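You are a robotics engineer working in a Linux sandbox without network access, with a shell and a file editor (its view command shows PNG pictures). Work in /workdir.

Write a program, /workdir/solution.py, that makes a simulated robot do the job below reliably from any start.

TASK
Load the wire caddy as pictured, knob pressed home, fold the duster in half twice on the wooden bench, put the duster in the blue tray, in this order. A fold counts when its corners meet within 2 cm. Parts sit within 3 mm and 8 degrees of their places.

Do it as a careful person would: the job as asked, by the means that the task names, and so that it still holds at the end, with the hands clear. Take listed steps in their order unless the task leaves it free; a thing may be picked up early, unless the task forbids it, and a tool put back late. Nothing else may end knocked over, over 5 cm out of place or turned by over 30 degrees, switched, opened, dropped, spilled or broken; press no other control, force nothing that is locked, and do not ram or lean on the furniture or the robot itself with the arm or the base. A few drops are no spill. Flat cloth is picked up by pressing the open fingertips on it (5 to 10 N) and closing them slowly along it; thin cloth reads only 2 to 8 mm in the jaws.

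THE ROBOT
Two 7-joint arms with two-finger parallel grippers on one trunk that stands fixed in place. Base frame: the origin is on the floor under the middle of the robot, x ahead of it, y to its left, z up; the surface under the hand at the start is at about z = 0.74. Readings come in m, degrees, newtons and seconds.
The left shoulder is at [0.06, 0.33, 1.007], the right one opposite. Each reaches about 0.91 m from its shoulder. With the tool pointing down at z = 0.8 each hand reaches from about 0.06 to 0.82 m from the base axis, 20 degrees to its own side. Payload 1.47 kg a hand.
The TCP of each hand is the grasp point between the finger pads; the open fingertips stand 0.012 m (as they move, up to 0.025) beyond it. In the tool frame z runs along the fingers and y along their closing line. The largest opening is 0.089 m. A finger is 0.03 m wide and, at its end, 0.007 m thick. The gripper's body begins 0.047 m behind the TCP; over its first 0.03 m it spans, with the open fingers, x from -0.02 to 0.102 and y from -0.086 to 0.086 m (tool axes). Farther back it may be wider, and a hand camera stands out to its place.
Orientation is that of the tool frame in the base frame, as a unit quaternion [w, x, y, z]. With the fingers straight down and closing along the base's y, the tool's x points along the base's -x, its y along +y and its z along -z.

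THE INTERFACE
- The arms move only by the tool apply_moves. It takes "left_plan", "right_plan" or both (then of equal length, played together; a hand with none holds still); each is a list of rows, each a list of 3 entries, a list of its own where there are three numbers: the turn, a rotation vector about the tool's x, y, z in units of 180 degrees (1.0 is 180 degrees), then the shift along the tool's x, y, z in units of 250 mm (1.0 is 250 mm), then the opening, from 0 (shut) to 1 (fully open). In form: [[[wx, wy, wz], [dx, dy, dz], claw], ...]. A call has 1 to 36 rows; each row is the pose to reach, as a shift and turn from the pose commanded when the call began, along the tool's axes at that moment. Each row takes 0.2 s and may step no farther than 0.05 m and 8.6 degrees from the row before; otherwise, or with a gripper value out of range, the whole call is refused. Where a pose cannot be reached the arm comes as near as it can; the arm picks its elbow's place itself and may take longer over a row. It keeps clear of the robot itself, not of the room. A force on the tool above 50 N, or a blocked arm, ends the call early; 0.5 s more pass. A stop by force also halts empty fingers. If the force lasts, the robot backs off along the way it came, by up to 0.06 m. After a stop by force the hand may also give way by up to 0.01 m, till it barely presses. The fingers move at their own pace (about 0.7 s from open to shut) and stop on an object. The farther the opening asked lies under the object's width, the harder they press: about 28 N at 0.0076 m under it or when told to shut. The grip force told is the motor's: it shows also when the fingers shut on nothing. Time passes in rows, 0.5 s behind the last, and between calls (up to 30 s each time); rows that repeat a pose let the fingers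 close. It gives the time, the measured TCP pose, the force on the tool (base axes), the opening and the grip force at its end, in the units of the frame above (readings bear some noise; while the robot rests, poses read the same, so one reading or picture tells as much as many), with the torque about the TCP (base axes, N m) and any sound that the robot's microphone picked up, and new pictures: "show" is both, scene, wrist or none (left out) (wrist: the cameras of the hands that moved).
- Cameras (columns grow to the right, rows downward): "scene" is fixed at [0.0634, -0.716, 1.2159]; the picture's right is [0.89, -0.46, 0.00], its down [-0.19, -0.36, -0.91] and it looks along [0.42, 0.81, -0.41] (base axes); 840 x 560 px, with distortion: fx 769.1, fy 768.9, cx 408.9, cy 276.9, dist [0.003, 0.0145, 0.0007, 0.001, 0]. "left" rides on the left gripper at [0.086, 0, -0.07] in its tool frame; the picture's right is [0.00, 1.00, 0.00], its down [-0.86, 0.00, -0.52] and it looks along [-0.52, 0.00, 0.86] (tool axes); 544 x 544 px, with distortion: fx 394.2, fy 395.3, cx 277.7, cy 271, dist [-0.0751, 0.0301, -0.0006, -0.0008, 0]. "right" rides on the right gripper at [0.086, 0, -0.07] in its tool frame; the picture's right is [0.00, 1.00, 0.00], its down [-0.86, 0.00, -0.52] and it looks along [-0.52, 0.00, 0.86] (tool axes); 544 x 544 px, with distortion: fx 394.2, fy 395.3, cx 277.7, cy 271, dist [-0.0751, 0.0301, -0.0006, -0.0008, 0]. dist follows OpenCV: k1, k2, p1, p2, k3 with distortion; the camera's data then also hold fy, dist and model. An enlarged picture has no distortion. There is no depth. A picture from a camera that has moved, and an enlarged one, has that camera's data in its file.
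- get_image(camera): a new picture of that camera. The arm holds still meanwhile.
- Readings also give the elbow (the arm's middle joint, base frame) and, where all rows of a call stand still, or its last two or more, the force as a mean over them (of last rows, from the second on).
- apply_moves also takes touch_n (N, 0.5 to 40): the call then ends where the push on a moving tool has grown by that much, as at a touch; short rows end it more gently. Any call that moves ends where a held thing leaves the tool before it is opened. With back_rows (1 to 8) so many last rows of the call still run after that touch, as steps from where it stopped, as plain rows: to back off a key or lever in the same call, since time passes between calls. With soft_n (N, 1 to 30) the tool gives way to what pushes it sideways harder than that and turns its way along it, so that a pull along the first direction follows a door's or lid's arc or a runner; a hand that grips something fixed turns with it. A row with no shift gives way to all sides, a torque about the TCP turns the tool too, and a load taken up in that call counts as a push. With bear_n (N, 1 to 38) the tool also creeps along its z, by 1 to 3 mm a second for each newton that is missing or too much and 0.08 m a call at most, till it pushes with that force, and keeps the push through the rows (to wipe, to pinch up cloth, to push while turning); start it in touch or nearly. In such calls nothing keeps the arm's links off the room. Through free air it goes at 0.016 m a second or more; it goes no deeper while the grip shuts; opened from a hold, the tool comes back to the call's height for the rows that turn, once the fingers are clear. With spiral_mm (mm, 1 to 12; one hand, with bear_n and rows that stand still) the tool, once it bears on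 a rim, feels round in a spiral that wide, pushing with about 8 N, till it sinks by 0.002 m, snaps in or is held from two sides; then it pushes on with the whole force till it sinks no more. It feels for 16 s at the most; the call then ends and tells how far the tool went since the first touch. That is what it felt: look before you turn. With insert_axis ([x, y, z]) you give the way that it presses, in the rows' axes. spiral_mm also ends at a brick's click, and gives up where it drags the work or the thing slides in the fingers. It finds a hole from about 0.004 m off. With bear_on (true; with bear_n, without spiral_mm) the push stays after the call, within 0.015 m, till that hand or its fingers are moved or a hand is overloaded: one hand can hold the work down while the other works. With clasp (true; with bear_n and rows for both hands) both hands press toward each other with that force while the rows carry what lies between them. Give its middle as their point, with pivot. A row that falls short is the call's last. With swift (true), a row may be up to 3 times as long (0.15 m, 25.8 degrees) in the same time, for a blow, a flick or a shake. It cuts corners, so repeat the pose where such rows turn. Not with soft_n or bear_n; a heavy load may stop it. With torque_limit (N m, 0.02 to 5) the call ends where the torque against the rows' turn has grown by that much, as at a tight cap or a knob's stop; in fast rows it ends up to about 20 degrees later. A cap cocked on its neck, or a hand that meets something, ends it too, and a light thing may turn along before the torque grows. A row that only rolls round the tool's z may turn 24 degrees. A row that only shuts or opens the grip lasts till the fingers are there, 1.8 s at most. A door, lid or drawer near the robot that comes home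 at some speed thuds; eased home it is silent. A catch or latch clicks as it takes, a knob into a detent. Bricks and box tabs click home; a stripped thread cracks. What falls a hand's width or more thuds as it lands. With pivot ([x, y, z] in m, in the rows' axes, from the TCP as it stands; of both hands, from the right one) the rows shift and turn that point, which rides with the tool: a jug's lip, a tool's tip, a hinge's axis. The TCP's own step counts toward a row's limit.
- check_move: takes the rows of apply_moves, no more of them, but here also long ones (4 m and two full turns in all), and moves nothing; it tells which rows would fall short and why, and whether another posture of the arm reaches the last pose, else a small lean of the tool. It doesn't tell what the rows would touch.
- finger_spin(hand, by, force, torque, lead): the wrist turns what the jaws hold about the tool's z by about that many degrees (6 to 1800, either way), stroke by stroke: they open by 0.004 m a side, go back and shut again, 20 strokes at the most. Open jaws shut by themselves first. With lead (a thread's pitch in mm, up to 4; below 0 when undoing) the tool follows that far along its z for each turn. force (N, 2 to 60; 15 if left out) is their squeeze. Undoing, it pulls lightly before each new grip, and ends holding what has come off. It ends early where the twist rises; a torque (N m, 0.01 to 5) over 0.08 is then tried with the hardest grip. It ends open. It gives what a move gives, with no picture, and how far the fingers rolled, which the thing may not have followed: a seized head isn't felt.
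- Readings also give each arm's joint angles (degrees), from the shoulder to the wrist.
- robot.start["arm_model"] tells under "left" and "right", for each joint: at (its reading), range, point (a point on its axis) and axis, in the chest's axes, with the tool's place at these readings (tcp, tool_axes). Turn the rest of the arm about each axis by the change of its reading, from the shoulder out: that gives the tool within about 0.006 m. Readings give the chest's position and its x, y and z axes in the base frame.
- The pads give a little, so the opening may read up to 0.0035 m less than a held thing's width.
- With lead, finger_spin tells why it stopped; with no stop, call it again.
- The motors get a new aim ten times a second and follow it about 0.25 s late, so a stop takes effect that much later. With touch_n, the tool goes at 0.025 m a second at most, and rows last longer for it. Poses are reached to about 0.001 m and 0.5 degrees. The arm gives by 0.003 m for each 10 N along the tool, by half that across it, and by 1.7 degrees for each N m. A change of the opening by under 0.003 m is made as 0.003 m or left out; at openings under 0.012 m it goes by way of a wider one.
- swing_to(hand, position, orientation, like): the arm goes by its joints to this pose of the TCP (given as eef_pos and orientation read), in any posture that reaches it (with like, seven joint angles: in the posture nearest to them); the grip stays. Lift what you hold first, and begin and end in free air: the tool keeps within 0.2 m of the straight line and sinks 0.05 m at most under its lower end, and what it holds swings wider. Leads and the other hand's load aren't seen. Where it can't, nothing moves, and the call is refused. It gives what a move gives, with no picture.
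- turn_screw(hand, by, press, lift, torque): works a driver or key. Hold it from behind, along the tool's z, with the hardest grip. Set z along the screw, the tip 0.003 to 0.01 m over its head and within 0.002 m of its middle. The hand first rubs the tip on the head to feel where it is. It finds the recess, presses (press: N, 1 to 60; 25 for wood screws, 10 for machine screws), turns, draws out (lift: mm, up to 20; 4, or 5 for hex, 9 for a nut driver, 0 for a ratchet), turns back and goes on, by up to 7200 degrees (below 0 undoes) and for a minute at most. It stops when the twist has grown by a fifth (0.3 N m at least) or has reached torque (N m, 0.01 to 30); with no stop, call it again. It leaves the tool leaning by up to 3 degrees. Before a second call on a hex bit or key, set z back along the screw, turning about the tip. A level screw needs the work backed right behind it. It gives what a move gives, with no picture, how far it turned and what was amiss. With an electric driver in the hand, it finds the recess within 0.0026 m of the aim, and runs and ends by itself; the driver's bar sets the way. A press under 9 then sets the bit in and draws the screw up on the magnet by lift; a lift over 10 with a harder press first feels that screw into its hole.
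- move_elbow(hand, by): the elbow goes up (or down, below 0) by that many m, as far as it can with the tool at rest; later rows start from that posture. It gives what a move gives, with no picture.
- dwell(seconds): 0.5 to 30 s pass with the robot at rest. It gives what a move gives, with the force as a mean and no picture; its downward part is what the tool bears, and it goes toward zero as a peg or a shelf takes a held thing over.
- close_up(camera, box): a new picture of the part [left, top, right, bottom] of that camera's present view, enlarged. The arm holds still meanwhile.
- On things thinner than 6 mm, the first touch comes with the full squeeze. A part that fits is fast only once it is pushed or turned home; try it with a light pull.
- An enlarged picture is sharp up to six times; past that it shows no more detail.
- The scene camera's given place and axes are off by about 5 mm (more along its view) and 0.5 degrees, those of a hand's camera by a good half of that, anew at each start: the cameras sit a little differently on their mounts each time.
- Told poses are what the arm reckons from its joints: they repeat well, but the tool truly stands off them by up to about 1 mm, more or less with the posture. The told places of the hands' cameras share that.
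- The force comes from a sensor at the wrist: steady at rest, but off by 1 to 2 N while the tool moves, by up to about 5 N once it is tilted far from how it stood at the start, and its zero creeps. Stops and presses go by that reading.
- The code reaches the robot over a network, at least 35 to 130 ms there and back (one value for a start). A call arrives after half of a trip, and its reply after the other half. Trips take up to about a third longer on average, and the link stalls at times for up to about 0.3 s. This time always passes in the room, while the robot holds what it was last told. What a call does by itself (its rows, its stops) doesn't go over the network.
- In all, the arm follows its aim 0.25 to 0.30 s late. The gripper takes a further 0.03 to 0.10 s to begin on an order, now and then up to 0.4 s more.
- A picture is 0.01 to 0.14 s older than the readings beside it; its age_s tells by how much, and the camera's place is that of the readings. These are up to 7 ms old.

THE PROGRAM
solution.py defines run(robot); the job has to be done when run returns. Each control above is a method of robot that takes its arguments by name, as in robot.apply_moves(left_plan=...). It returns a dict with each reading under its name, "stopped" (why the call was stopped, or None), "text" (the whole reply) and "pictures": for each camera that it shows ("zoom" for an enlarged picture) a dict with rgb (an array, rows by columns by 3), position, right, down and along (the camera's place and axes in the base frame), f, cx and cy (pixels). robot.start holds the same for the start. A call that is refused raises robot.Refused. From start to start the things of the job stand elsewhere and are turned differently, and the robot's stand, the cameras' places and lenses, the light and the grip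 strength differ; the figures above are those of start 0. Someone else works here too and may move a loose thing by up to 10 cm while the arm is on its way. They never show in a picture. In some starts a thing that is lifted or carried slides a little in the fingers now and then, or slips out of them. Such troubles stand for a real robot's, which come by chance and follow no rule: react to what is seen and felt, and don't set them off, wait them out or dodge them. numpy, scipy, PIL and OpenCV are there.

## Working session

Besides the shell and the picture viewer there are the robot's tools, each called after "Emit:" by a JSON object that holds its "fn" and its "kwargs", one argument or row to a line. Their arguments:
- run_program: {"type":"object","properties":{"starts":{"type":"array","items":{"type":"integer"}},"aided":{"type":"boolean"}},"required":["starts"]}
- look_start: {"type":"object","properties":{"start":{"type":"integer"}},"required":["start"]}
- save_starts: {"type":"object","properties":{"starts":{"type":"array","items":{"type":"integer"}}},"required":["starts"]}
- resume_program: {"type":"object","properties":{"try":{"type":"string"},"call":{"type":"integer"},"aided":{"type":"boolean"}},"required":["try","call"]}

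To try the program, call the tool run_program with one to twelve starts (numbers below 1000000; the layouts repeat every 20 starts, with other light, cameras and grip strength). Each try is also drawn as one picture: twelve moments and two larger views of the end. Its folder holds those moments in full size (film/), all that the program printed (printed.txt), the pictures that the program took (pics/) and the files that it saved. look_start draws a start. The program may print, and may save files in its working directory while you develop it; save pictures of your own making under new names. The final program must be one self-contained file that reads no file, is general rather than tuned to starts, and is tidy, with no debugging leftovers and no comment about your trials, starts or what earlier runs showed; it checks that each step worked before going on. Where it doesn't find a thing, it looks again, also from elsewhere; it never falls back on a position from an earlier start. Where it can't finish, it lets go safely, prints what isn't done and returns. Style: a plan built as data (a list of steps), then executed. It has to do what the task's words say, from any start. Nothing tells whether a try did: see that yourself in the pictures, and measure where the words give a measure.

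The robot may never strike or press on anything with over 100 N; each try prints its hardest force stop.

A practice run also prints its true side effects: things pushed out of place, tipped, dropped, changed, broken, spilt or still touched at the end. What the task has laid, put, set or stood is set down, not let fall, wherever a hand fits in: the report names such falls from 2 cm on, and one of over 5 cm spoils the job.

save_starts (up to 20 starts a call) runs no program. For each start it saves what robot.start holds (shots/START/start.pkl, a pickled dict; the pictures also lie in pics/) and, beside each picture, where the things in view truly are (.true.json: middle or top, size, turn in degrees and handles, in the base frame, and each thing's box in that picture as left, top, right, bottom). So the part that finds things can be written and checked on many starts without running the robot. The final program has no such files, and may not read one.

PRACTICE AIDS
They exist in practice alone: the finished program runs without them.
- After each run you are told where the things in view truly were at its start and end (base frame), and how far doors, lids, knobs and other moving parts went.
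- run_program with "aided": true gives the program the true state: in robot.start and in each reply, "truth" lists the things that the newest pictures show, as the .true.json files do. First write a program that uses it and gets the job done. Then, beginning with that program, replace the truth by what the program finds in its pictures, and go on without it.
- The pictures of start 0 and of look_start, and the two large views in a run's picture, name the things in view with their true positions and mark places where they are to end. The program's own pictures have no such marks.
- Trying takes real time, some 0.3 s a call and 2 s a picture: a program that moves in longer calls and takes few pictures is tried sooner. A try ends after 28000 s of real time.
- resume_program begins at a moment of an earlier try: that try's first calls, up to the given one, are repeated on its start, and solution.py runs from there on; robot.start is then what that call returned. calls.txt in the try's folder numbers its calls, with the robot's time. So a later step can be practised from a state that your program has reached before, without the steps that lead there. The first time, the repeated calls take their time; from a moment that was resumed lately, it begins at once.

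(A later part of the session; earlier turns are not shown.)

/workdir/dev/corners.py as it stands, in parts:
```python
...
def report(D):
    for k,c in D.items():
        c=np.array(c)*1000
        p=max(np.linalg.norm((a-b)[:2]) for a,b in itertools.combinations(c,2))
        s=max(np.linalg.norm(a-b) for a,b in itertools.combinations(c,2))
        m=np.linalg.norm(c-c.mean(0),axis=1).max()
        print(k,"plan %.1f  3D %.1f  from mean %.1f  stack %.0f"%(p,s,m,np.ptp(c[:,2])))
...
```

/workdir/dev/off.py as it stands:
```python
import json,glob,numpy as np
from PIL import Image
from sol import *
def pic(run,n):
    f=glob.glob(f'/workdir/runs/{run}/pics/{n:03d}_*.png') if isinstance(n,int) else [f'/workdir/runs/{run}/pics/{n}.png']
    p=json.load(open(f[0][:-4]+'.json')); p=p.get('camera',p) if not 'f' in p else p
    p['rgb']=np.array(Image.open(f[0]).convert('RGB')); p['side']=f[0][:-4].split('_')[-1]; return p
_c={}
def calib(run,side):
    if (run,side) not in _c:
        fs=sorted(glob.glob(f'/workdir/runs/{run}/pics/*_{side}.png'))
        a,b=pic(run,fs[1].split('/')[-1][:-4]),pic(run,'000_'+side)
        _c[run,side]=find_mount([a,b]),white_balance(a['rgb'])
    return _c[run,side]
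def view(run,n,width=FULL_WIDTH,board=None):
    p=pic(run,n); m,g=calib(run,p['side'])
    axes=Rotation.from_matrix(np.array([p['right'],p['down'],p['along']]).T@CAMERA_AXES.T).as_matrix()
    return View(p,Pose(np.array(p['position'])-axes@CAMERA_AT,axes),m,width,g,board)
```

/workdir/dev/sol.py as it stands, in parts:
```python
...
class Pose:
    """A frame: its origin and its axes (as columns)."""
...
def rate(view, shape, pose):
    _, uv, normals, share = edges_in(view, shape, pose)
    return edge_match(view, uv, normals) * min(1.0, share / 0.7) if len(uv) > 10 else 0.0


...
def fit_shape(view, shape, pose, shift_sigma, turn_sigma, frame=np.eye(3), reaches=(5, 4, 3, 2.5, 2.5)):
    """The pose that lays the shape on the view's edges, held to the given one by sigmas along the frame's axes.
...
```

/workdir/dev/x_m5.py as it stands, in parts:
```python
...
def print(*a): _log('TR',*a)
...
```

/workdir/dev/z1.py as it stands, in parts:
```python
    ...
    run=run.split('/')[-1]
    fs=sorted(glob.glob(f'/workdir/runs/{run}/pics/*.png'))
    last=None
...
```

View /tmp/ends.png

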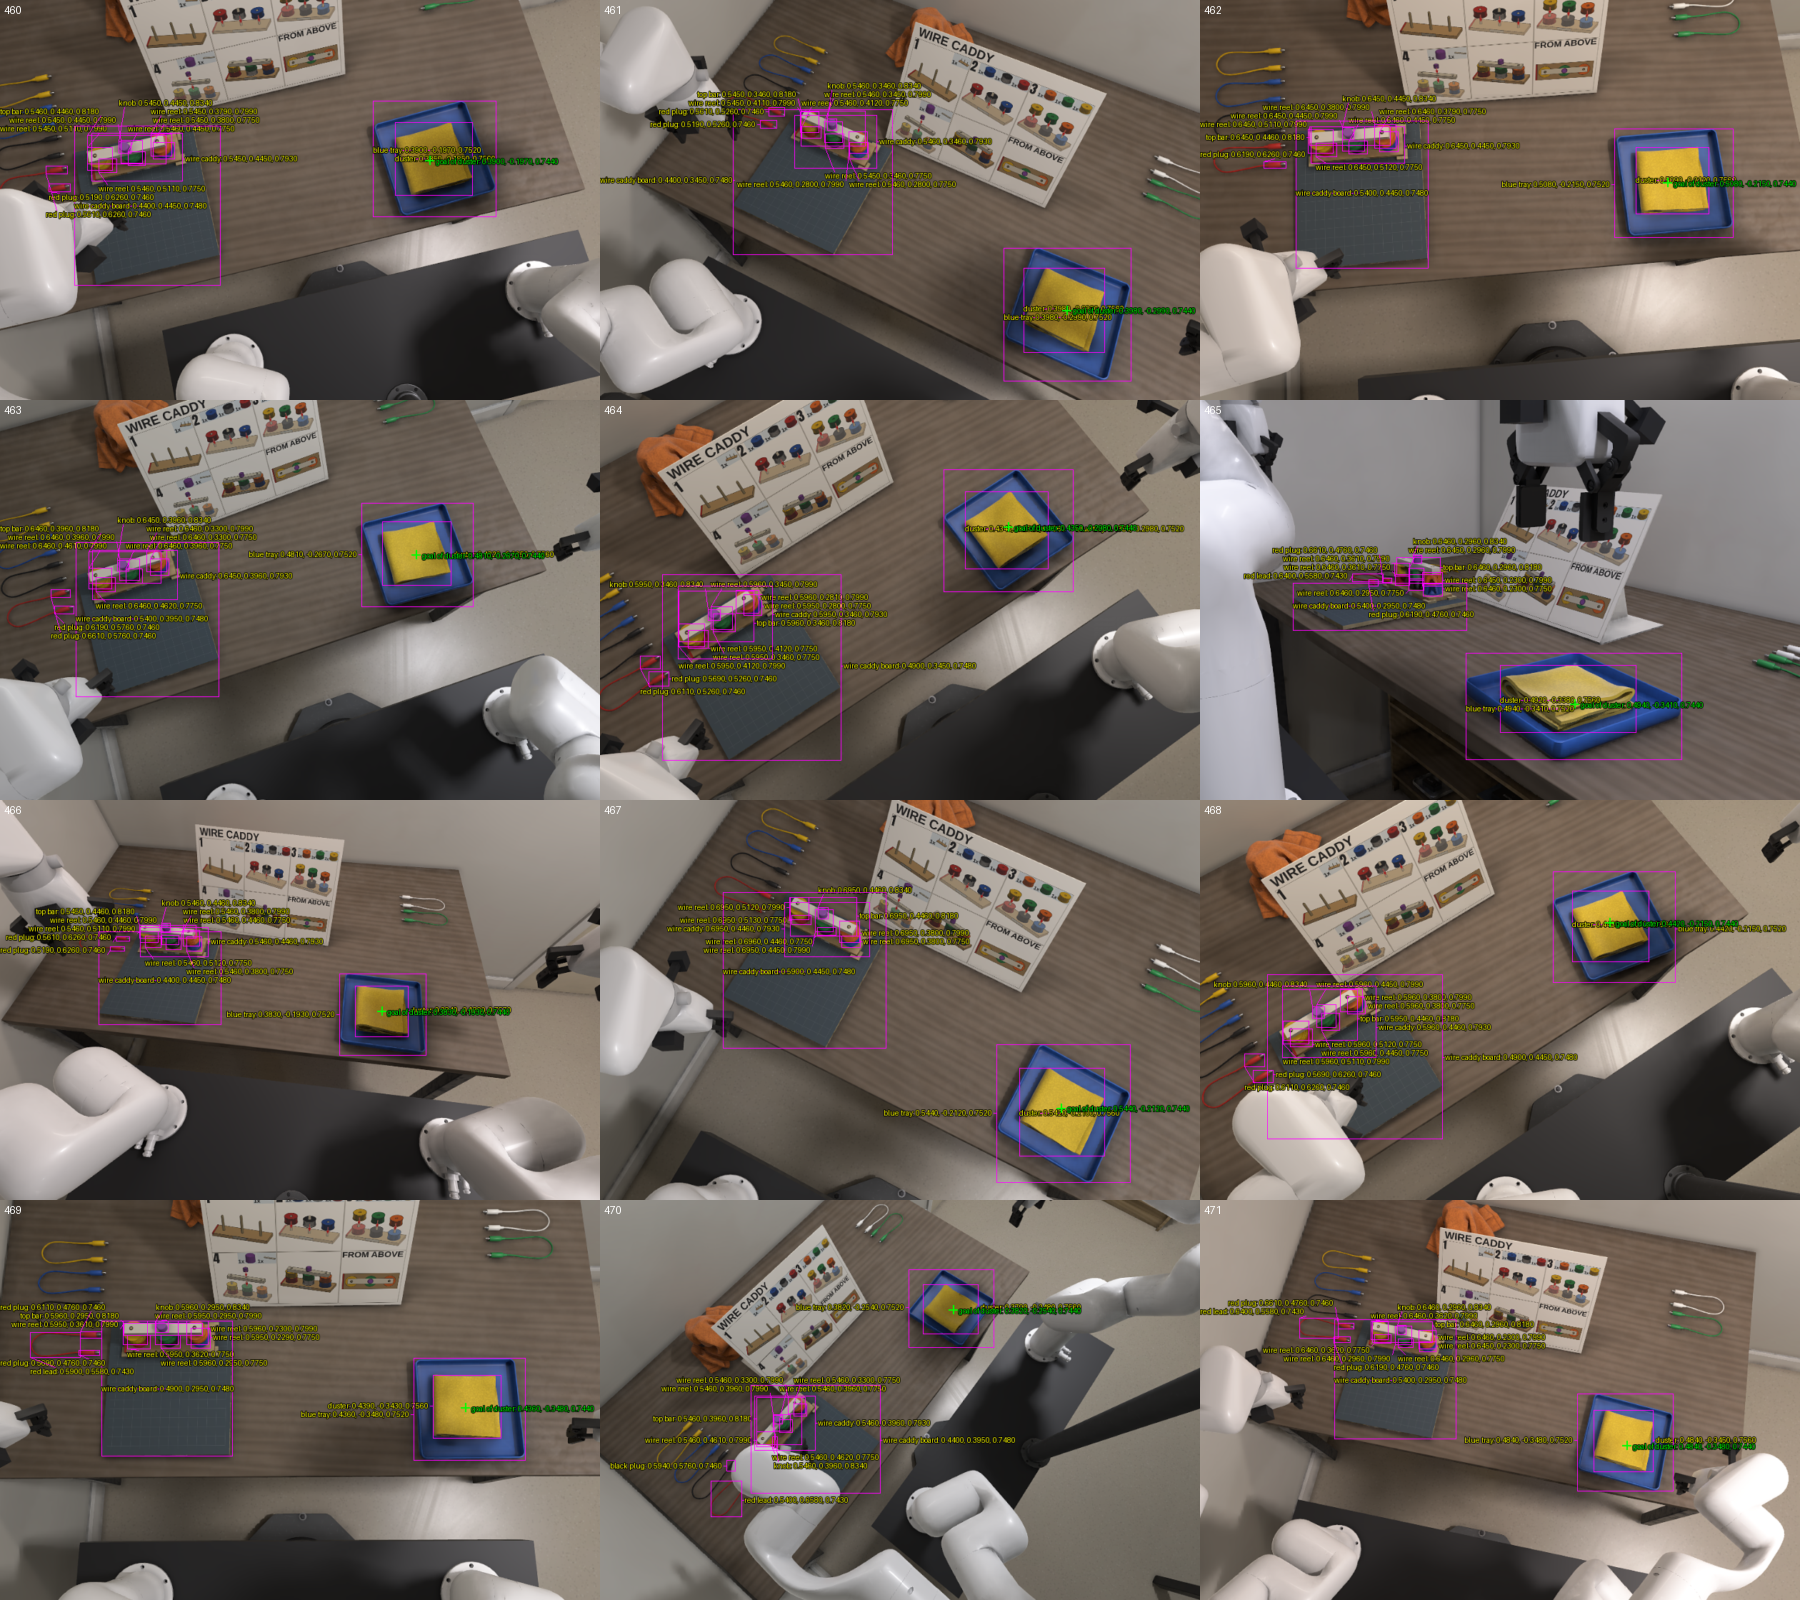

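Emit:
{"fn": "run_program", "kwargs": {
  "starts": [472,473,474,475,476,477,478,479,480,481,482,483]
}}

```text
start 472: the program ran to its end; ended at 495 s after 253 calls; force stops 0; side effects: none; picture: runs/068_start472/film.png
truly, at the start (base frame, m): wire reel middle [0.508, 0.479, 0.763], turned -90.0 degrees; wire reel middle [0.505, 0.331, 0.763], turned 25.0 degrees; wire reel middle [0.421, 0.525, 0.763], turned -60.0 degrees; wire reel middle [0.508, 0.395, 0.763], turned -90.0 degrees; wire reel middle [0.428, 0.311, 0.763], turned -90.0 degrees; wire reel middle [0.428, 0.395, 0.763], turned -90.0 degrees; top bar middle [0.569, 0.417, 0.758], turned -90.0 degrees; knob middle [0.365, 0.27, 0.75], turned 87.0 degrees; duster middle [0.56, 0.101, 0.758], its own corners [[0.5, 0.115, 0.743], [0.542, 0.033, 0.743], [0.653, 0.019, 0.743], [0.581, 0.25, 0.746]], 44% lying open; wooden bench top [0.745, 0.115, 0.74], turned -90.0 degrees; blue tray top [0.489, -0.25, 0.744], turned -94.0 degrees; wire caddy board middle [0.54, 0.395, 0.748], turned -90.0 degrees; wire caddy middle [0.645, 0.395, 0.793], turned -90.0 degrees; red plug middle [0.619, 0.576, 0.746], turned -1.0 degrees; red plug middle [0.661, 0.576, 0.746], turned -179.0 degrees; blue tray middle [0.489, -0.25, 0.752], turned -94.0 degrees
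truly, at the end (base frame, m): wire reel middle [0.646, 0.462, 0.775], turned -90.0 degrees; wire reel middle [0.646, 0.396, 0.775], turned 25.0 degrees; wire reel middle [0.646, 0.33, 0.775], turned -59.0 degrees; wire reel middle [0.646, 0.462, 0.799], turned -90.0 degrees; wire reel middle [0.645, 0.396, 0.799], turned -90.0 degrees; wire reel middle [0.646, 0.331, 0.799], turned -90.0 degrees; top bar middle [0.645, 0.396, 0.818], turned -90.0 degrees; knob middle [0.645, 0.396, 0.834], turned -28.0 degrees; duster middle [0.487, -0.248, 0.757], its own corners [[0.419, -0.298, 0.767], [0.418, -0.301, 0.747], [0.416, -0.302, 0.752], [0.415, -0.309, 0.761]], 26% lying open; wooden bench top [0.745, 0.115, 0.74], turned -90.0 degrees; blue tray top [0.489, -0.25, 0.744], turned -94.0 degrees; wire caddy board middle [0.54, 0.395, 0.748], turned -90.0 degrees; blue tray middle [0.489, -0.25, 0.752], turned -94.0 degrees; red plug middle [0.619, 0.576, 0.746], turned -1.0 degrees; wire caddy middle [0.645, 0.396, 0.793], turned -90.0 degrees; red plug middle [0.661, 0.576, 0.746], turned -179.0 degrees
The caddy is loaded, and the duster lies folded in the tray.

start 473: the program ran to its end; ended at 377 s after 204 calls; force stops 0; side effects: none; picture: runs/068_start473/film.png
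truly, at the start (base frame, m): wire reel middle [0.44, 0.487, 0.763], turned 103.0 degrees; wire reel middle [0.445, 0.281, 0.763], turned -180.0 degrees; wire reel middle [0.38, 0.263, 0.763], turned -171.0 degrees; wire reel middle [0.458, 0.395, 0.763], turned -90.0 degrees; wire reel middle [0.351, 0.335, 0.763], turned -176.0 degrees; wire reel middle [0.344, 0.404, 0.763], turned 12.0 degrees; top bar middle [0.519, 0.417, 0.758], turned -90.0 degrees; knob middle [0.471, 0.329, 0.759], turned 116.0 degrees; duster middle [0.51, 0.101, 0.758], its own corners [[0.45, 0.115, 0.743], [0.492, 0.033, 0.743], [0.603, 0.019, 0.743], [0.531, 0.25, 0.746]], 44% lying open; wooden bench top [0.695, 0.115, 0.74], turned -90.0 degrees; blue tray top [0.441, -0.257, 0.744], turned -87.0 degrees; wire caddy board middle [0.49, 0.395, 0.748], turned -90.0 degrees; wire caddy middle [0.595, 0.395, 0.793], turned -90.0 degrees; red plug middle [0.569, 0.576, 0.746], turned -1.0 degrees; red plug middle [0.611, 0.576, 0.746], turned -179.0 degrees; black plug middle [0.644, 0.576, 0.746], turned -1.0 degrees
truly, at the end (base frame, m): wire reel middle [0.596, 0.462, 0.775], turned 103.0 degrees; wire reel middle [0.596, 0.395, 0.775], turned -164.0 degrees; wire reel middle [0.596, 0.329, 0.775], turned -171.0 degrees; wire reel middle [0.595, 0.462, 0.799], turned -90.0 degrees; wire reel middle [0.596, 0.396, 0.799], turned -176.0 degrees; wire reel middle [0.596, 0.33, 0.799], turned 13.0 degrees; top bar middle [0.596, 0.396, 0.818], turned -90.0 degrees; knob middle [0.596, 0.396, 0.834], turned 114.0 degrees; duster middle [0.44, -0.253, 0.756], its own corners [[0.377, -0.308, 0.766], [0.379, -0.313, 0.747], [0.377, -0.317, 0.753], [0.376, -0.32, 0.76]], 27% lying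 open; wooden bench top [0.695, 0.115, 0.74], turned -90.0 degrees; blue tray top [0.441, -0.257, 0.744], turned -87.0 degrees; wire caddy board middle [0.49, 0.395, 0.748], turned -90.0 degrees; blue tray middle [0.441, -0.257, 0.752], turned -87.0 degrees; red plug middle [0.569, 0.576, 0.746], turned -1.0 degrees; wire caddy middle [0.596, 0.396, 0.793], turned -90.0 degrees; red plug middle [0.611, 0.576, 0.746], turned -179.0 degrees
The caddy is loaded, and the duster lies folded in the tray.

start 474: the program ran to its end; ended at 444 s after 235 calls; force stops 0; side effects: none; picture: runs/068_start474/film.png
truly, at the start (base frame, m): wire reel middle [0.458, 0.429, 0.763], turned -90.0 degrees; wire reel middle [0.458, 0.261, 0.763], turned -90.0 degrees; wire reel middle [0.524, 0.225, 0.763], turned 175.0 degrees; wire reel middle [0.458, 0.345, 0.763], turned -90.0 degrees; wire reel middle [0.36, 0.247, 0.763], turned -123.0 degrees; wire reel middle [0.379, 0.396, 0.763], turned 151.0 degrees; top bar middle [0.519, 0.367, 0.758], turned -90.0 degrees; knob middle [0.472, 0.505, 0.75], turned 12.0 degrees; duster middle [0.51, 0.051, 0.758], its own corners [[0.45, 0.065, 0.743], [0.492, -0.017, 0.743], [0.603, -0.031, 0.743], [0.531, 0.2, 0.746]], 44% lying open; wooden bench top [0.695, 0.065, 0.74], turned -90.0 degrees; blue tray top [0.422, -0.308, 0.744], turned -90.0 degrees; wire caddy board middle [0.49, 0.345, 0.748], turned -90.0 degrees; wire caddy middle [0.595, 0.345, 0.793], turned -90.0 degrees; red plug middle [0.569, 0.526, 0.746], turned -1.0 degrees; red plug middle [0.611, 0.526, 0.746], turned -179.0 degrees; black plug middle [0.644, 0.526, 0.746], turned -1.0 degrees
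truly, at the end (base frame, m): wire reel middle [0.596, 0.413, 0.775], turned -61.0 degrees; wire reel middle [0.596, 0.346, 0.775], turned -90.0 degrees; wire reel middle [0.595, 0.28, 0.775], turned 160.0 degrees; wire reel middle [0.596, 0.412, 0.799], turned -90.0 degrees; wire reel middle [0.596, 0.346, 0.799], turned -124.0 degrees; wire reel middle [0.596, 0.28, 0.799], turned 151.0 degrees; top bar middle [0.596, 0.346, 0.818], turned -90.0 degrees; knob middle [0.596, 0.346, 0.834], turned 150.0 degrees; duster middle [0.421, -0.301, 0.756], its own corners [[0.359, -0.356, 0.765], [0.358, -0.361, 0.747], [0.357, -0.366, 0.752], [0.357, -0.368, 0.762]], 26% lying open; wooden bench top [0.695, 0.065, 0.74], turned -90.0 degrees; blue tray top [0.422, -0.308, 0.744], turned -90.0 degrees; blue tray middle [0.422, -0.308, 0.752], turned -90.0 degrees; wire caddy board middle [0.49, 0.345, 0.748], turned -90.0 degrees; red plug middle [0.569, 0.526, 0.746], turned -1.0 degrees; wire caddy middle [0.596, 0.346, 0.793], turned -90.0 degrees; red plug middle [0.611, 0.526, 0.746], turned -179.0 degrees
The caddy is loaded, and the duster lies folded in the tray.

start 475: the program ran to its end; ended at 420 s after 212 calls; force stops 0; side effects: none; picture: runs/068_start475/film.png
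truly, at the start (base frame, m): wire reel middle [0.395, 0.406, 0.763], turned -34.0 degrees; wire reel middle [0.437, 0.177, 0.763], turned 165.0 degrees; wire reel middle [0.296, 0.385, 0.763], turned -137.0 degrees; wire reel middle [0.408, 0.295, 0.763], turned -90.0 degrees; wire reel middle [0.279, 0.177, 0.76], turned 52.0 degrees; wire reel middle [0.367, 0.148, 0.759], turned 96.0 degrees; top bar middle [0.47, 0.369, 0.758], turned 81.0 degrees; knob middle [0.352, 0.203, 0.759], turned 69.0 degrees; duster middle [0.46, 0.001, 0.758], its own corners [[0.4, 0.015, 0.743], [0.442, -0.067, 0.743], [0.553, -0.081, 0.743], [0.481, 0.15, 0.746]], 44% lying open; wooden bench top [0.645, 0.015, 0.74], turned -90.0 degrees; blue tray top [0.398, -0.336, 0.744], turned -82.0 degrees; wire caddy leaflet middle [0.712, 0.073, 0.873], turned -93.0 degrees; red plug middle [0.519, 0.476, 0.746], turned -1.0 degrees; red plug middle [0.561, 0.476, 0.746], turned -179.0 degrees; wire caddy board middle [0.44, 0.295, 0.748], turned -90.0 degrees; wire caddy middle [0.545, 0.295, 0.793], turned -90.0 degrees
truly, at the end (base frame, m): wire reel middle [0.546, 0.362, 0.775], turned -23.0 degrees; wire reel middle [0.546, 0.296, 0.775], turned 164.0 degrees; wire reel middle [0.546, 0.23, 0.775], turned -137.0 degrees; wire reel middle [0.546, 0.361, 0.799], turned -45.0 degrees; wire reel middle [0.546, 0.296, 0.799], turned -53.0 degrees; wire reel middle [0.546, 0.23, 0.799], turned 95.0 degrees; top bar middle [0.546, 0.296, 0.818], turned 90.0 degrees; knob middle [0.546, 0.296, 0.834], turned 69.0 degrees; duster middle [0.395, -0.333, 0.756], its own corners [[0.34, -0.396, 0.765], [0.341, -0.402, 0.747], [0.339, -0.404, 0.752], [0.34, -0.408, 0.762]], 27% lying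 open; wooden bench top [0.645, 0.015, 0.74], turned -90.0 degrees; blue tray top [0.398, -0.336, 0.744], turned -82.0 degrees; blue tray middle [0.398, -0.336, 0.752], turned -82.0 degrees; red plug middle [0.519, 0.476, 0.746], turned -1.0 degrees; wire caddy board middle [0.44, 0.295, 0.748], turned -90.0 degrees; red plug middle [0.561, 0.476, 0.746], turned -179.0 degrees; red lead middle [0.54, 0.558, 0.743]
The caddy is loaded, and the duster lies folded in the tray.

start 476: the program ran to its end; ended at 419 s after 216 calls; force stops 0; side effects: none; picture: runs/068_start476/film.png
truly, at the start (base frame, m): wire reel middle [0.413, 0.399, 0.763], turned 27.0 degrees; wire reel middle [0.408, 0.211, 0.763], turned -90.0 degrees; wire reel middle [0.296, 0.421, 0.763], turned 31.0 degrees; wire reel middle [0.408, 0.295, 0.763], turned -90.0 degrees; wire reel middle [0.299, 0.178, 0.763], turned 180.0 degrees; wire reel middle [0.304, 0.275, 0.763], turned 57.0 degrees; top bar middle [0.469, 0.317, 0.758], turned -90.0 degrees; knob middle [0.469, 0.187, 0.759], turned -90.0 degrees; duster middle [0.46, 0.001, 0.758], its own corners [[0.4, 0.015, 0.743], [0.442, -0.067, 0.743], [0.554, -0.081, 0.743], [0.481, 0.15, 0.746]], 44% lying open; wooden bench top [0.645, 0.015, 0.74], turned -90.0 degrees; wire caddy leaflet middle [0.717, 0.007, 0.873], turned -91.0 degrees; red plug middle [0.519, 0.476, 0.746], turned -1.0 degrees; wire caddy board middle [0.44, 0.295, 0.748], turned -90.0 degrees; wire caddy middle [0.545, 0.295, 0.793], turned -90.0 degrees; red plug middle [0.561, 0.476, 0.746], turned -179.0 degrees; black plug middle [0.594, 0.476, 0.746], turned -1.0 degrees
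truly, at the end (base frame, m): wire reel middle [0.546, 0.361, 0.775], turned -4.0 degrees; wire reel middle [0.546, 0.295, 0.775], turned -90.0 degrees; wire reel middle [0.546, 0.23, 0.775], turned 31.0 degrees; wire reel middle [0.545, 0.361, 0.799], turned -90.0 degrees; wire reel middle [0.546, 0.295, 0.799], turned 180.0 degrees; wire reel middle [0.546, 0.23, 0.799], turned 56.0 degrees; top bar middle [0.546, 0.295, 0.818], turned -90.0 degrees; knob middle [0.546, 0.295, 0.834], turned -90.0 degrees; duster middle [0.404, -0.371, 0.756], its own corners [[0.341, -0.426, 0.765], [0.343, -0.432, 0.747], [0.34, -0.436, 0.752], [0.339, -0.439, 0.759]], 27% lying open; wooden bench top [0.645, 0.015, 0.74], turned -90.0 degrees; blue tray top [0.405, -0.377, 0.744], turned -90.0 degrees; blue tray middle [0.405, -0.377, 0.752], turned -90.0 degrees; red plug middle [0.519, 0.476, 0.746], turned -1.0 degrees; wire caddy board middle [0.44, 0.295, 0.748], turned -90.0 degrees; red plug middle [0.561, 0.476, 0.746], turned -179.0 degrees; red lead middle [0.54, 0.558, 0.743]
The caddy is loaded, and the duster lies folded in the tray.

start 477: the program ran to its end; ended at 393 s after 213 calls; force stops 0; side effects: none; picture: runs/068_start477/film.png
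truly, at the start (base frame, m): wire reel middle [0.458, 0.479, 0.763], turned -90.0 degrees; wire reel middle [0.458, 0.311, 0.763], turned -90.0 degrees; wire reel middle [0.393, 0.492, 0.763], turned 8.0 degrees; wire reel middle [0.458, 0.395, 0.763], turned -90.0 degrees; wire reel middle [0.362, 0.276, 0.763], turned -57.0 degrees; wire reel middle [0.372, 0.422, 0.763], turned -177.0 degrees; top bar middle [0.519, 0.417, 0.758], turned -90.0 degrees; knob middle [0.41, 0.377, 0.759], turned -175.0 degrees; duster middle [0.51, 0.101, 0.758], its own corners [[0.45, 0.115, 0.743], [0.492, 0.033, 0.743], [0.603, 0.019, 0.743], [0.531, 0.25, 0.746]], 44% lying open; wooden bench top [0.695, 0.115, 0.74], turned -90.0 degrees; blue tray top [0.445, -0.254, 0.744], turned -90.0 degrees; wire caddy board middle [0.49, 0.395, 0.748], turned -90.0 degrees; blue tray middle [0.445, -0.254, 0.752], turned -90.0 degrees; wire caddy leaflet middle [0.772, 0.147, 0.873], turned -89.0 degrees; red plug middle [0.569, 0.576, 0.746], turned -1.0 degrees; wire caddy middle [0.595, 0.395, 0.793], turned -90.0 degrees
truly, at the end (base frame, m): wire reel middle [0.595, 0.461, 0.775], turned -120.0 degrees; wire reel middle [0.596, 0.396, 0.775], turned -90.0 degrees; wire reel middle [0.596, 0.33, 0.775], turned 9.0 degrees; wire reel middle [0.595, 0.461, 0.799], turned -75.0 degrees; wire reel middle [0.596, 0.395, 0.799], turned -57.0 degrees; wire reel middle [0.596, 0.33, 0.799], turned -177.0 degrees; top bar middle [0.595, 0.396, 0.818], turned -90.0 degrees; knob middle [0.596, 0.396, 0.834], turned -174.0 degrees; duster middle [0.445, -0.251, 0.757], its own corners [[0.382, -0.308, 0.764], [0.385, -0.315, 0.749], [0.381, -0.308, 0.752], [0.382, -0.321, 0.758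]], 26% lying open; wooden bench top [0.695, 0.115, 0.74], turned -90.0 degrees; blue tray top [0.445, -0.254, 0.744], turned -90.0 degrees; wire caddy board middle [0.49, 0.395, 0.748], turned -90.0 degrees; blue tray middle [0.445, -0.254, 0.752], turned -90.0 degrees; red plug middle [0.569, 0.576, 0.746], turned -1.0 degrees; wire caddy middle [0.596, 0.396, 0.793], turned -90.0 degrees; red plug middle [0.611, 0.576, 0.746], turned -179.0 degrees
The caddy is loaded, and the duster lies folded in the tray.

start 478: the program ran to its end; ended at 419 s after 214 calls; force stops 0; side effects: none; picture: runs/068_start478/film.png
truly, at the start (base frame, m): wire reel middle [0.458, 0.479, 0.763], turned -90.0 degrees; wire reel middle [0.456, 0.291, 0.763], turned -94.0 degrees; wire reel middle [0.378, 0.479, 0.763], turned -90.0 degrees; wire reel middle [0.458, 0.395, 0.763], turned -90.0 degrees; wire reel middle [0.347, 0.319, 0.763], turned 169.0 degrees; wire reel middle [0.341, 0.406, 0.763], turned 24.0 degrees; top bar middle [0.519, 0.417, 0.758], turned -90.0 degrees; knob middle [0.508, 0.306, 0.759], turned -46.0 degrees; duster middle [0.51, 0.101, 0.758], its own corners [[0.45, 0.115, 0.743], [0.492, 0.033, 0.743], [0.603, 0.019, 0.743], [0.531, 0.25, 0.746]], 44% lying open; wooden bench top [0.695, 0.115, 0.74], turned -90.0 degrees; blue tray top [0.437, -0.26, 0.744], turned -81.0 degrees; wire caddy board middle [0.49, 0.395, 0.748], turned -90.0 degrees; wire caddy middle [0.595, 0.395, 0.793], turned -90.0 degrees; red plug middle [0.569, 0.576, 0.746], turned -1.0 degrees; red plug middle [0.611, 0.576, 0.746], turned -179.0 degrees; black plug middle [0.644, 0.576, 0.746], turned -1.0 degrees
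truly, at the end (base frame, m): wire reel middle [0.595, 0.462, 0.775], turned -90.0 degrees; wire reel middle [0.595, 0.396, 0.775], turned -64.0 degrees; wire reel middle [0.596, 0.33, 0.775], turned -90.0 degrees; wire reel middle [0.596, 0.462, 0.799], turned -90.0 degrees; wire reel middle [0.596, 0.396, 0.799], turned 169.0 degrees; wire reel middle [0.596, 0.329, 0.799], turned 24.0 degrees; top bar middle [0.595, 0.396, 0.818], turned -90.0 degrees; knob middle [0.595, 0.396, 0.834], turned -46.0 degrees; duster middle [0.435, -0.254, 0.756], its own corners [[0.376, -0.313, 0.769], [0.382, -0.321, 0.747], [0.379, -0.325, 0.752], [0.378, -0.328, 0.764]], 27% lying open; wooden bench top [0.695, 0.115, 0.74], turned -90.0 degrees; blue tray top [0.437, -0.26, 0.744], turned -81.0 degrees; wire caddy board middle [0.49, 0.395, 0.748], turned -90.0 degrees; blue tray middle [0.437, -0.26, 0.752], turned -81.0 degrees; red plug middle [0.569, 0.576, 0.746], turned -1.0 degrees; wire caddy middle [0.595, 0.396, 0.793], turned -90.0 degrees; red plug middle [0.611, 0.576, 0.746], turned -179.0 degrees
The caddy is loaded, and the duster lies folded in the tray.

start 479: the program ran to its end; ended at 491 s after 253 calls; force stops 0; side effects: none; picture: runs/068_start479/film.png
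truly, at the start (base frame, m): wire reel middle [0.508, 0.529, 0.763], turned -90.0 degrees; wire reel middle [0.494, 0.346, 0.763], turned -52.0 degrees; wire reel middle [0.404, 0.561, 0.763], turned -5.0 degrees; wire reel middle [0.48, 0.459, 0.763], turned 161.0 degrees; wire reel middle [0.427, 0.385, 0.763], turned 79.0 degrees; wire reel middle [0.399, 0.461, 0.763], turned 36.0 degrees; top bar middle [0.569, 0.467, 0.758], turned -90.0 degrees; knob middle [0.514, 0.603, 0.75], turned -1.0 degrees; duster middle [0.56, 0.151, 0.758], its own corners [[0.5, 0.165, 0.743], [0.542, 0.083, 0.743], [0.653, 0.069, 0.743], [0.581, 0.3, 0.746]], 44% lying open; wooden bench top [0.745, 0.165, 0.74], turned -90.0 degrees; blue tray top [0.49, -0.195, 0.744], turned -97.0 degrees; wire caddy board middle [0.54, 0.445, 0.748], turned -90.0 degrees; blue tray middle [0.49, -0.195, 0.752], turned -97.0 degrees; red plug middle [0.619, 0.626, 0.746], turned -1.0 degrees
truly, at the end (base frame, m): wire reel middle [0.646, 0.512, 0.775], turned -90.0 degrees; wire reel middle [0.646, 0.446, 0.775], turned -52.0 degrees; wire reel middle [0.645, 0.38, 0.775], turned -6.0 degrees; wire reel middle [0.646, 0.511, 0.799], turned 161.0 degrees; wire reel middle [0.646, 0.446, 0.799], turned 84.0 degrees; wire reel middle [0.646, 0.379, 0.799], turned 37.0 degrees; top bar middle [0.646, 0.445, 0.818], turned -90.0 degrees; knob middle [0.646, 0.446, 0.834], turned -109.0 degrees; duster middle [0.491, -0.192, 0.756], its own corners [[0.421, -0.239, 0.767], [0.421, -0.244, 0.747], [0.418, -0.245, 0.752], [0.419, -0.251, 0.76]], 26% lying open; wooden bench top [0.745, 0.165, 0.74], turned -90.0 degrees; blue tray top [0.49, -0.195, 0.744], turned -97.0 degrees; wire caddy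 board middle [0.54, 0.445, 0.748], turned -90.0 degrees; wire caddy middle [0.646, 0.446, 0.793], turned -90.0 degrees; blue tray middle [0.49, -0.195, 0.752], turned -97.0 degrees; red plug middle [0.619, 0.626, 0.746], turned -1.0 degrees
The caddy is loaded, and the duster lies folded in the tray.

start 480: the program ran to its end; ended at 430 s after 216 calls; force stops 0; side effects: none; picture: runs/068_start480/film.png
truly, at the start (base frame, m): wire reel middle [0.408, 0.529, 0.763], turned -90.0 degrees; wire reel middle [0.424, 0.344, 0.763], turned -171.0 degrees; wire reel middle [0.281, 0.517, 0.76], turned -162.0 degrees; wire reel middle [0.398, 0.469, 0.763], turned -6.0 degrees; wire reel middle [0.321, 0.338, 0.763], turned 103.0 degrees; wire reel middle [0.328, 0.445, 0.763], turned -90.0 degrees; top bar middle [0.469, 0.467, 0.758], turned -90.0 degrees; knob middle [0.355, 0.397, 0.759], turned -98.0 degrees; duster middle [0.46, 0.151, 0.758], its own corners [[0.4, 0.165, 0.743], [0.442, 0.083, 0.743], [0.553, 0.069, 0.743], [0.481, 0.3, 0.746]], 44% lying open; wooden bench top [0.645, 0.165, 0.74], turned -90.0 degrees; blue tray top [0.39, -0.197, 0.744], turned -88.0 degrees; wire caddy leaflet middle [0.725, 0.152, 0.873], turned -89.0 degrees; wire caddy board middle [0.44, 0.445, 0.748], turned -90.0 degrees; wire caddy middle [0.545, 0.445, 0.793], turned -90.0 degrees; blue tray middle [0.39, -0.197, 0.752], turned -88.0 degrees; red plug middle [0.519, 0.626, 0.746], turned -1.0 degrees
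truly, at the end (base frame, m): wire reel middle [0.546, 0.512, 0.775], turned -90.0 degrees; wire reel middle [0.545, 0.445, 0.775], turned -171.0 degrees; wire reel middle [0.546, 0.38, 0.775], turned -89.0 degrees; wire reel middle [0.545, 0.512, 0.799], turned -7.0 degrees; wire reel middle [0.546, 0.445, 0.799], turned 103.0 degrees; wire reel middle [0.545, 0.38, 0.799], turned -90.0 degrees; top bar middle [0.546, 0.446, 0.818], turned -90.0 degrees; knob middle [0.545, 0.446, 0.834], turned -108.0 degrees; duster middle [0.391, -0.191, 0.756], its own corners [[0.328, -0.247, 0.765], [0.33, -0.255, 0.747], [0.327, -0.255, 0.753], [0.328, -0.26, 0.76]], 27% lying open; wooden bench top [0.645, 0.165, 0.74], turned -90.0 degrees; blue tray top [0.39, -0.197, 0.744], turned -88.0 degrees; wire caddy board middle [0.44, 0.445, 0.748], turned -90.0 degrees; wire caddy middle [0.545, 0.446, 0.793], turned -90.0 degrees; red plug middle [0.519, 0.626, 0.746], turned -1.0 degrees; red plug middle [0.561, 0.626, 0.746], turned -179.0 degrees; blue tray middle [0.39, -0.197, 0.752], turned -88.0 degrees
The caddy is loaded, and the duster lies folded in the tray.

start 481: the program ran to its end; ended at 515 s after 257 calls; force stops 0; side effects: none; picture: runs/068_start481/film.png
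truly, at the start (base frame, m): wire reel middle [0.408, 0.429, 0.763], turned -90.0 degrees; wire reel middle [0.449, 0.491, 0.759], turned -2.0 degrees; wire reel middle [0.279, 0.463, 0.759], turned -16.0 degrees; wire reel middle [0.408, 0.345, 0.763], turned -90.0 degrees; wire reel middle [0.373, 0.247, 0.763], turned 178.0 degrees; wire reel middle [0.299, 0.364, 0.763], turned 95.0 degrees; top bar middle [0.469, 0.367, 0.758], turned -90.0 degrees; knob middle [0.365, 0.489, 0.75], turned 2.0 degrees; duster middle [0.46, 0.051, 0.758], its own corners [[0.4, 0.065, 0.743], [0.442, -0.017, 0.743], [0.553, -0.031, 0.743], [0.481, 0.2, 0.746]], 44% lying open; wooden bench top [0.645, 0.065, 0.74], turned -90.0 degrees; blue tray top [0.398, -0.299, 0.744], turned -88.0 degrees; red plug middle [0.519, 0.526, 0.746], turned -1.0 degrees; wire caddy board middle [0.44, 0.345, 0.748], turned -90.0 degrees; red plug middle [0.561, 0.526, 0.746], turned -179.0 degrees; wire caddy middle [0.545, 0.345, 0.793], turned -90.0 degrees; black plug middle [0.594, 0.526, 0.746], turned -1.0 degrees
truly, at the end (base frame, m): wire reel middle [0.545, 0.28, 0.775], turned -144.0 degrees; wire reel middle [0.545, 0.281, 0.799], turned 95.0 degrees; duster middle [0.394, -0.297, 0.756], its own corners [[0.329, -0.353, 0.767], [0.335, -0.361, 0.747], [0.335, -0.365, 0.752], [0.335, -0.368, 0.762]], 27% lying open; blue tray top [0.398, -0.299, 0.744], turned -88.0 degrees; wire caddy board middle [0.44, 0.345, 0.748], turned -90.0 degrees; blue tray middle [0.398, -0.299, 0.752], turned -88.0 degrees; wire caddy middle [0.545, 0.346, 0.793], turned -90.0 degrees
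The caddy is loaded, and the duster lies folded in the tray.

start 482: the program ran to its end; ended at 387 s after 207 calls; force stops 0; side effects: none; picture: runs/068_start482/film.png
truly, at the start (base frame, m): wire reel middle [0.493, 0.552, 0.763], turned 86.0 degrees; wire reel middle [0.492, 0.314, 0.763], turned -177.0 degrees; wire reel middle [0.428, 0.529, 0.763], turned -90.0 degrees; wire reel middle [0.508, 0.445, 0.763], turned -90.0 degrees; wire reel middle [0.383, 0.305, 0.76], turned 54.0 degrees; wire reel middle [0.433, 0.409, 0.763], turned 26.0 degrees; top bar middle [0.569, 0.467, 0.758], turned -90.0 degrees; knob middle [0.564, 0.361, 0.759], turned -54.0 degrees; duster middle [0.56, 0.151, 0.758], its own corners [[0.5, 0.165, 0.743], [0.542, 0.083, 0.743], [0.653, 0.069, 0.743], [0.581, 0.3, 0.746]], 44% lying open; wooden bench top [0.745, 0.165, 0.74], turned -90.0 degrees; blue tray top [0.508, -0.215, 0.744], turned -90.0 degrees; wire caddy board middle [0.54, 0.445, 0.748], turned -90.0 degrees; wire caddy middle [0.645, 0.445, 0.793], turned -90.0 degrees; red plug middle [0.619, 0.626, 0.746], turned -1.0 degrees
truly, at the end (base frame, m): wire reel middle [0.646, 0.511, 0.775], turned 71.0 degrees; wire reel middle [0.646, 0.446, 0.775], turned -177.0 degrees; wire reel middle [0.645, 0.38, 0.775], turned -90.0 degrees; wire reel middle [0.646, 0.511, 0.799], turned -90.0 degrees; wire reel middle [0.646, 0.446, 0.799], turned 97.0 degrees; wire reel middle [0.646, 0.379, 0.799], turned 25.0 degrees; top bar middle [0.646, 0.446, 0.818], turned -90.0 degrees; knob middle [0.645, 0.446, 0.834], turned -54.0 degrees; duster middle [0.508, -0.213, 0.756], its own corners [[0.444, -0.267, 0.766], [0.447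, -0.275, 0.747], [0.444, -0.274, 0.752], [0.444, -0.28, 0.759]], 26% lying open; wooden bench top [0.745, 0.165, 0.74], turned -90.0 degrees; blue tray top [0.508, -0.215, 0.744], turned -90.0 degrees; wire caddy board middle [0.54, 0.445, 0.748], turned -90.0 degrees; wire caddy middle [0.645, 0.446, 0.793], turned -90.0 degrees; blue tray middle [0.508, -0.215, 0.752], turned -90.0 degrees; red plug middle [0.619, 0.626, 0.746], turned -1.0 degrees
The caddy is loaded, and the duster lies folded in the tray.

start 483: the program ran to its end; ended at 504 s after 259 calls; force stops 0; side effects: none; picture: runs/068_start483/film.png
truly, at the start (base frame, m): wire reel middle [0.463, 0.492, 0.763], turned 175.0 degrees; wire reel middle [0.508, 0.311, 0.763], turned -90.0 degrees; wire reel middle [0.379, 0.515, 0.759], turned 121.0 degrees; wire reel middle [0.508, 0.395, 0.763], turned -90.0 degrees; wire reel middle [0.432, 0.283, 0.763], turned -178.0 degrees; wire reel middle [0.381, 0.372, 0.76], turned 90.0 degrees; top bar middle [0.569, 0.417, 0.758], turned -90.0 degrees; knob middle [0.381, 0.433, 0.75], turned -89.0 degrees; duster middle [0.56, 0.101, 0.758], its own corners [[0.5, 0.115, 0.743], [0.542, 0.033, 0.743], [0.653, 0.019, 0.743], [0.581, 0.25, 0.746]], 44% lying open; wooden bench top [0.745, 0.115, 0.74], turned -90.0 degrees; blue tray top [0.481, -0.267, 0.744], turned -93.0 degrees; wire caddy board middle [0.54, 0.395, 0.748], turned -90.0 degrees; red plug middle [0.619, 0.576, 0.746], turned -1.0 degrees; wire caddy middle [0.645, 0.395, 0.793], turned -90.0 degrees; wire caddy leaflet middle [0.825, 0.08, 0.873], turned -87.0 degrees; red plug middle [0.661, 0.576, 0.746], turned -179.0 degrees
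truly, at the end (base frame, m): duster middle [0.483, -0.262, 0.756], its own corners [[0.414, -0.31, 0.765], [0.415, -0.317, 0.747], [0.412, -0.317, 0.752], [0.412, -0.323, 0.759]], 26% lying open; wooden bench top [0.745, 0.115, 0.74], turned -90.0 degrees; blue tray top [0.481, -0.267, 0.744], turned -93.0 degrees; wire caddy board middle [0.54, 0.395, 0.748], turned -90.0 degrees; blue tray middle [0.481, -0.267, 0.752], turned -93.0 degrees
The caddy is loaded, and the duster lies folded in the tray.
```

```bash
cd /workdir/dev; cat > z6.py <<'E'
from corners import report
report({472:[[0.419,-0.298,0.767],[0.418,-0.301,0.747],[0.416,-0.302,0.752],[0.415,-0.309,0.761]],
473:[[0.377,-0.308,0.766],[0.379,-0.313,0.747],[0.377,-0.317,0.753],[0.376,-0.32,0.76]],
474:[[0.359,-0.356,0.765],[0.358,-0.361,0.747],[0.357,-0.366,0.752],[0.357,-0.368,0.762]],
475:[[0.34,-0.396,0.765],[0.341,-0.402,0.747],[0.339,-0.404,0.752],[0.34,-0.408,0.762]],
476:[[0.341,-0.426,0.765],[0.343,-0.432,0.747],[0.34,-0.436,0.752],[0.339,-0.439,0.759]],
477:[[0.382,-0.308,0.764],[0.385,-0.315,0.749],[0.381,-0.308,0.752],[0.382,-0.321,0.758]],
478:[[0.376,-0.313,0.769],[0.382,-0.321,0.747],[0.379,-0.325,0.752],[0.378,-0.328,0.764]],
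479:[[0.421,-0.239,0.767],[0.421,-0.244,0.747],[0.418,-0.245,0.752],[0.419,-0.251,0.76]],
480:[[0.328,-0.247,0.765],[0.33,-0.255,0.747],[0.327,-0.255,0.753],[0.328,-0.26,0.76]],
481:[[0.329,-0.353,0.767],[0.335,-0.361,0.747],[0.335,-0.365,0.752],[0.335,-0.368,0.762]],
482:[[0.444,-0.267,0.766],[0.447,-0.275,0.747],[0.444,-0.274,0.752],[0.444,-0.28,0.759]],
483:[[0.414,-0.31,0.765],[0.415,-0.317,0.747],[0.412,-0.317,0.752],[0.412,-0.323,0.759]]})
import glob
from off import *
from PIL import Image, ImageDraw
im=Image.new('RGB',(1800,900))
for r,(run,cad) in enumerate((('068_start481',(0.5455,0.3455)),('068_start483',(0.6455,0.3955)))):
    fs=[f.split('/')[-1][:-4] for f in sorted(glob.glob(f'/workdir/runs/{run}/pics/*.png'))]
    k=[i for i,n in enumerate(fs) if n.endswith('right')][2]
    v=view(run,fs[k-1]); seat=np.array([*cad,0.834])
    poses=[fit_shape(v,knob_shape,Pose(seat+Z*z),[0.001,0.001,0.002],[2,2,1]) for z in (0,0.003,0.006)]
    b=max(poses,key=lambda p:rate(v,knob_shape,p)); print(run,fs[k-1],np.round(b.at,4))
    im.paste(Image.open(f'/workdir/runs/{run}/pics/{fs[k-1]}.png').resize((450,450)),(0,450*r))
    film=sorted(glob.glob(f'/workdir/runs/{run}/film/*'))
    print(film[-4:])
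    for c,f in enumerate((film[9],film[-1])):
        im.paste(Image.open(f).convert('RGB').resize((675,450)),(450+675*c,450*r))
im.save('/tmp/two.png')
E
python3 z6.py
```

```text
472 plan 11.7  3D 20.2  from mean 11.4  stack 20
473 plan 12.0  3D 19.7  from mean 11.5  stack 19
474 plan 12.2  3D 18.7  from mean 10.9  stack 18
475 plan 12.0  3D 19.0  from mean 10.7  stack 18
476 plan 13.2  3D 19.1  from mean 11.8  stack 18
477 plan 13.0  3D 16.8  from mean 9.7  stack 15
478 plan 15.1  3D 24.2  from mean 14.3  stack 22
479 plan 12.2  3D 20.6  from mean 12.0  stack 20
480 plan 13.0  3D 19.8  from mean 11.4  stack 18
481 plan 16.2  3D 22.4  from mean 14.0  stack 20
482 plan 13.0  3D 20.8  from mean 12.2  stack 19
483 plan 13.2  3D 19.3  from mean 11.5  stack 18
068_start481 207_left [0.545  0.3465 0.8335]
['/workdir/runs/068_start481/film/08_262s.png', '/workdir/runs/068_start481/film/09_334s.png', '/workdir/runs/068_start481/film/10_420s.png', '/workdir/runs/068_start481/film/11_515s.png']
068_start483 222_left [0.6461 0.3958 0.8343]
['/workdir/runs/068_start483/film/08_260s.png', '/workdir/runs/068_start483/film/09_335s.png', '/workdir/runs/068_start483/film/10_423s.png', '/workdir/runs/068_start483/film/11_504s.png']
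```

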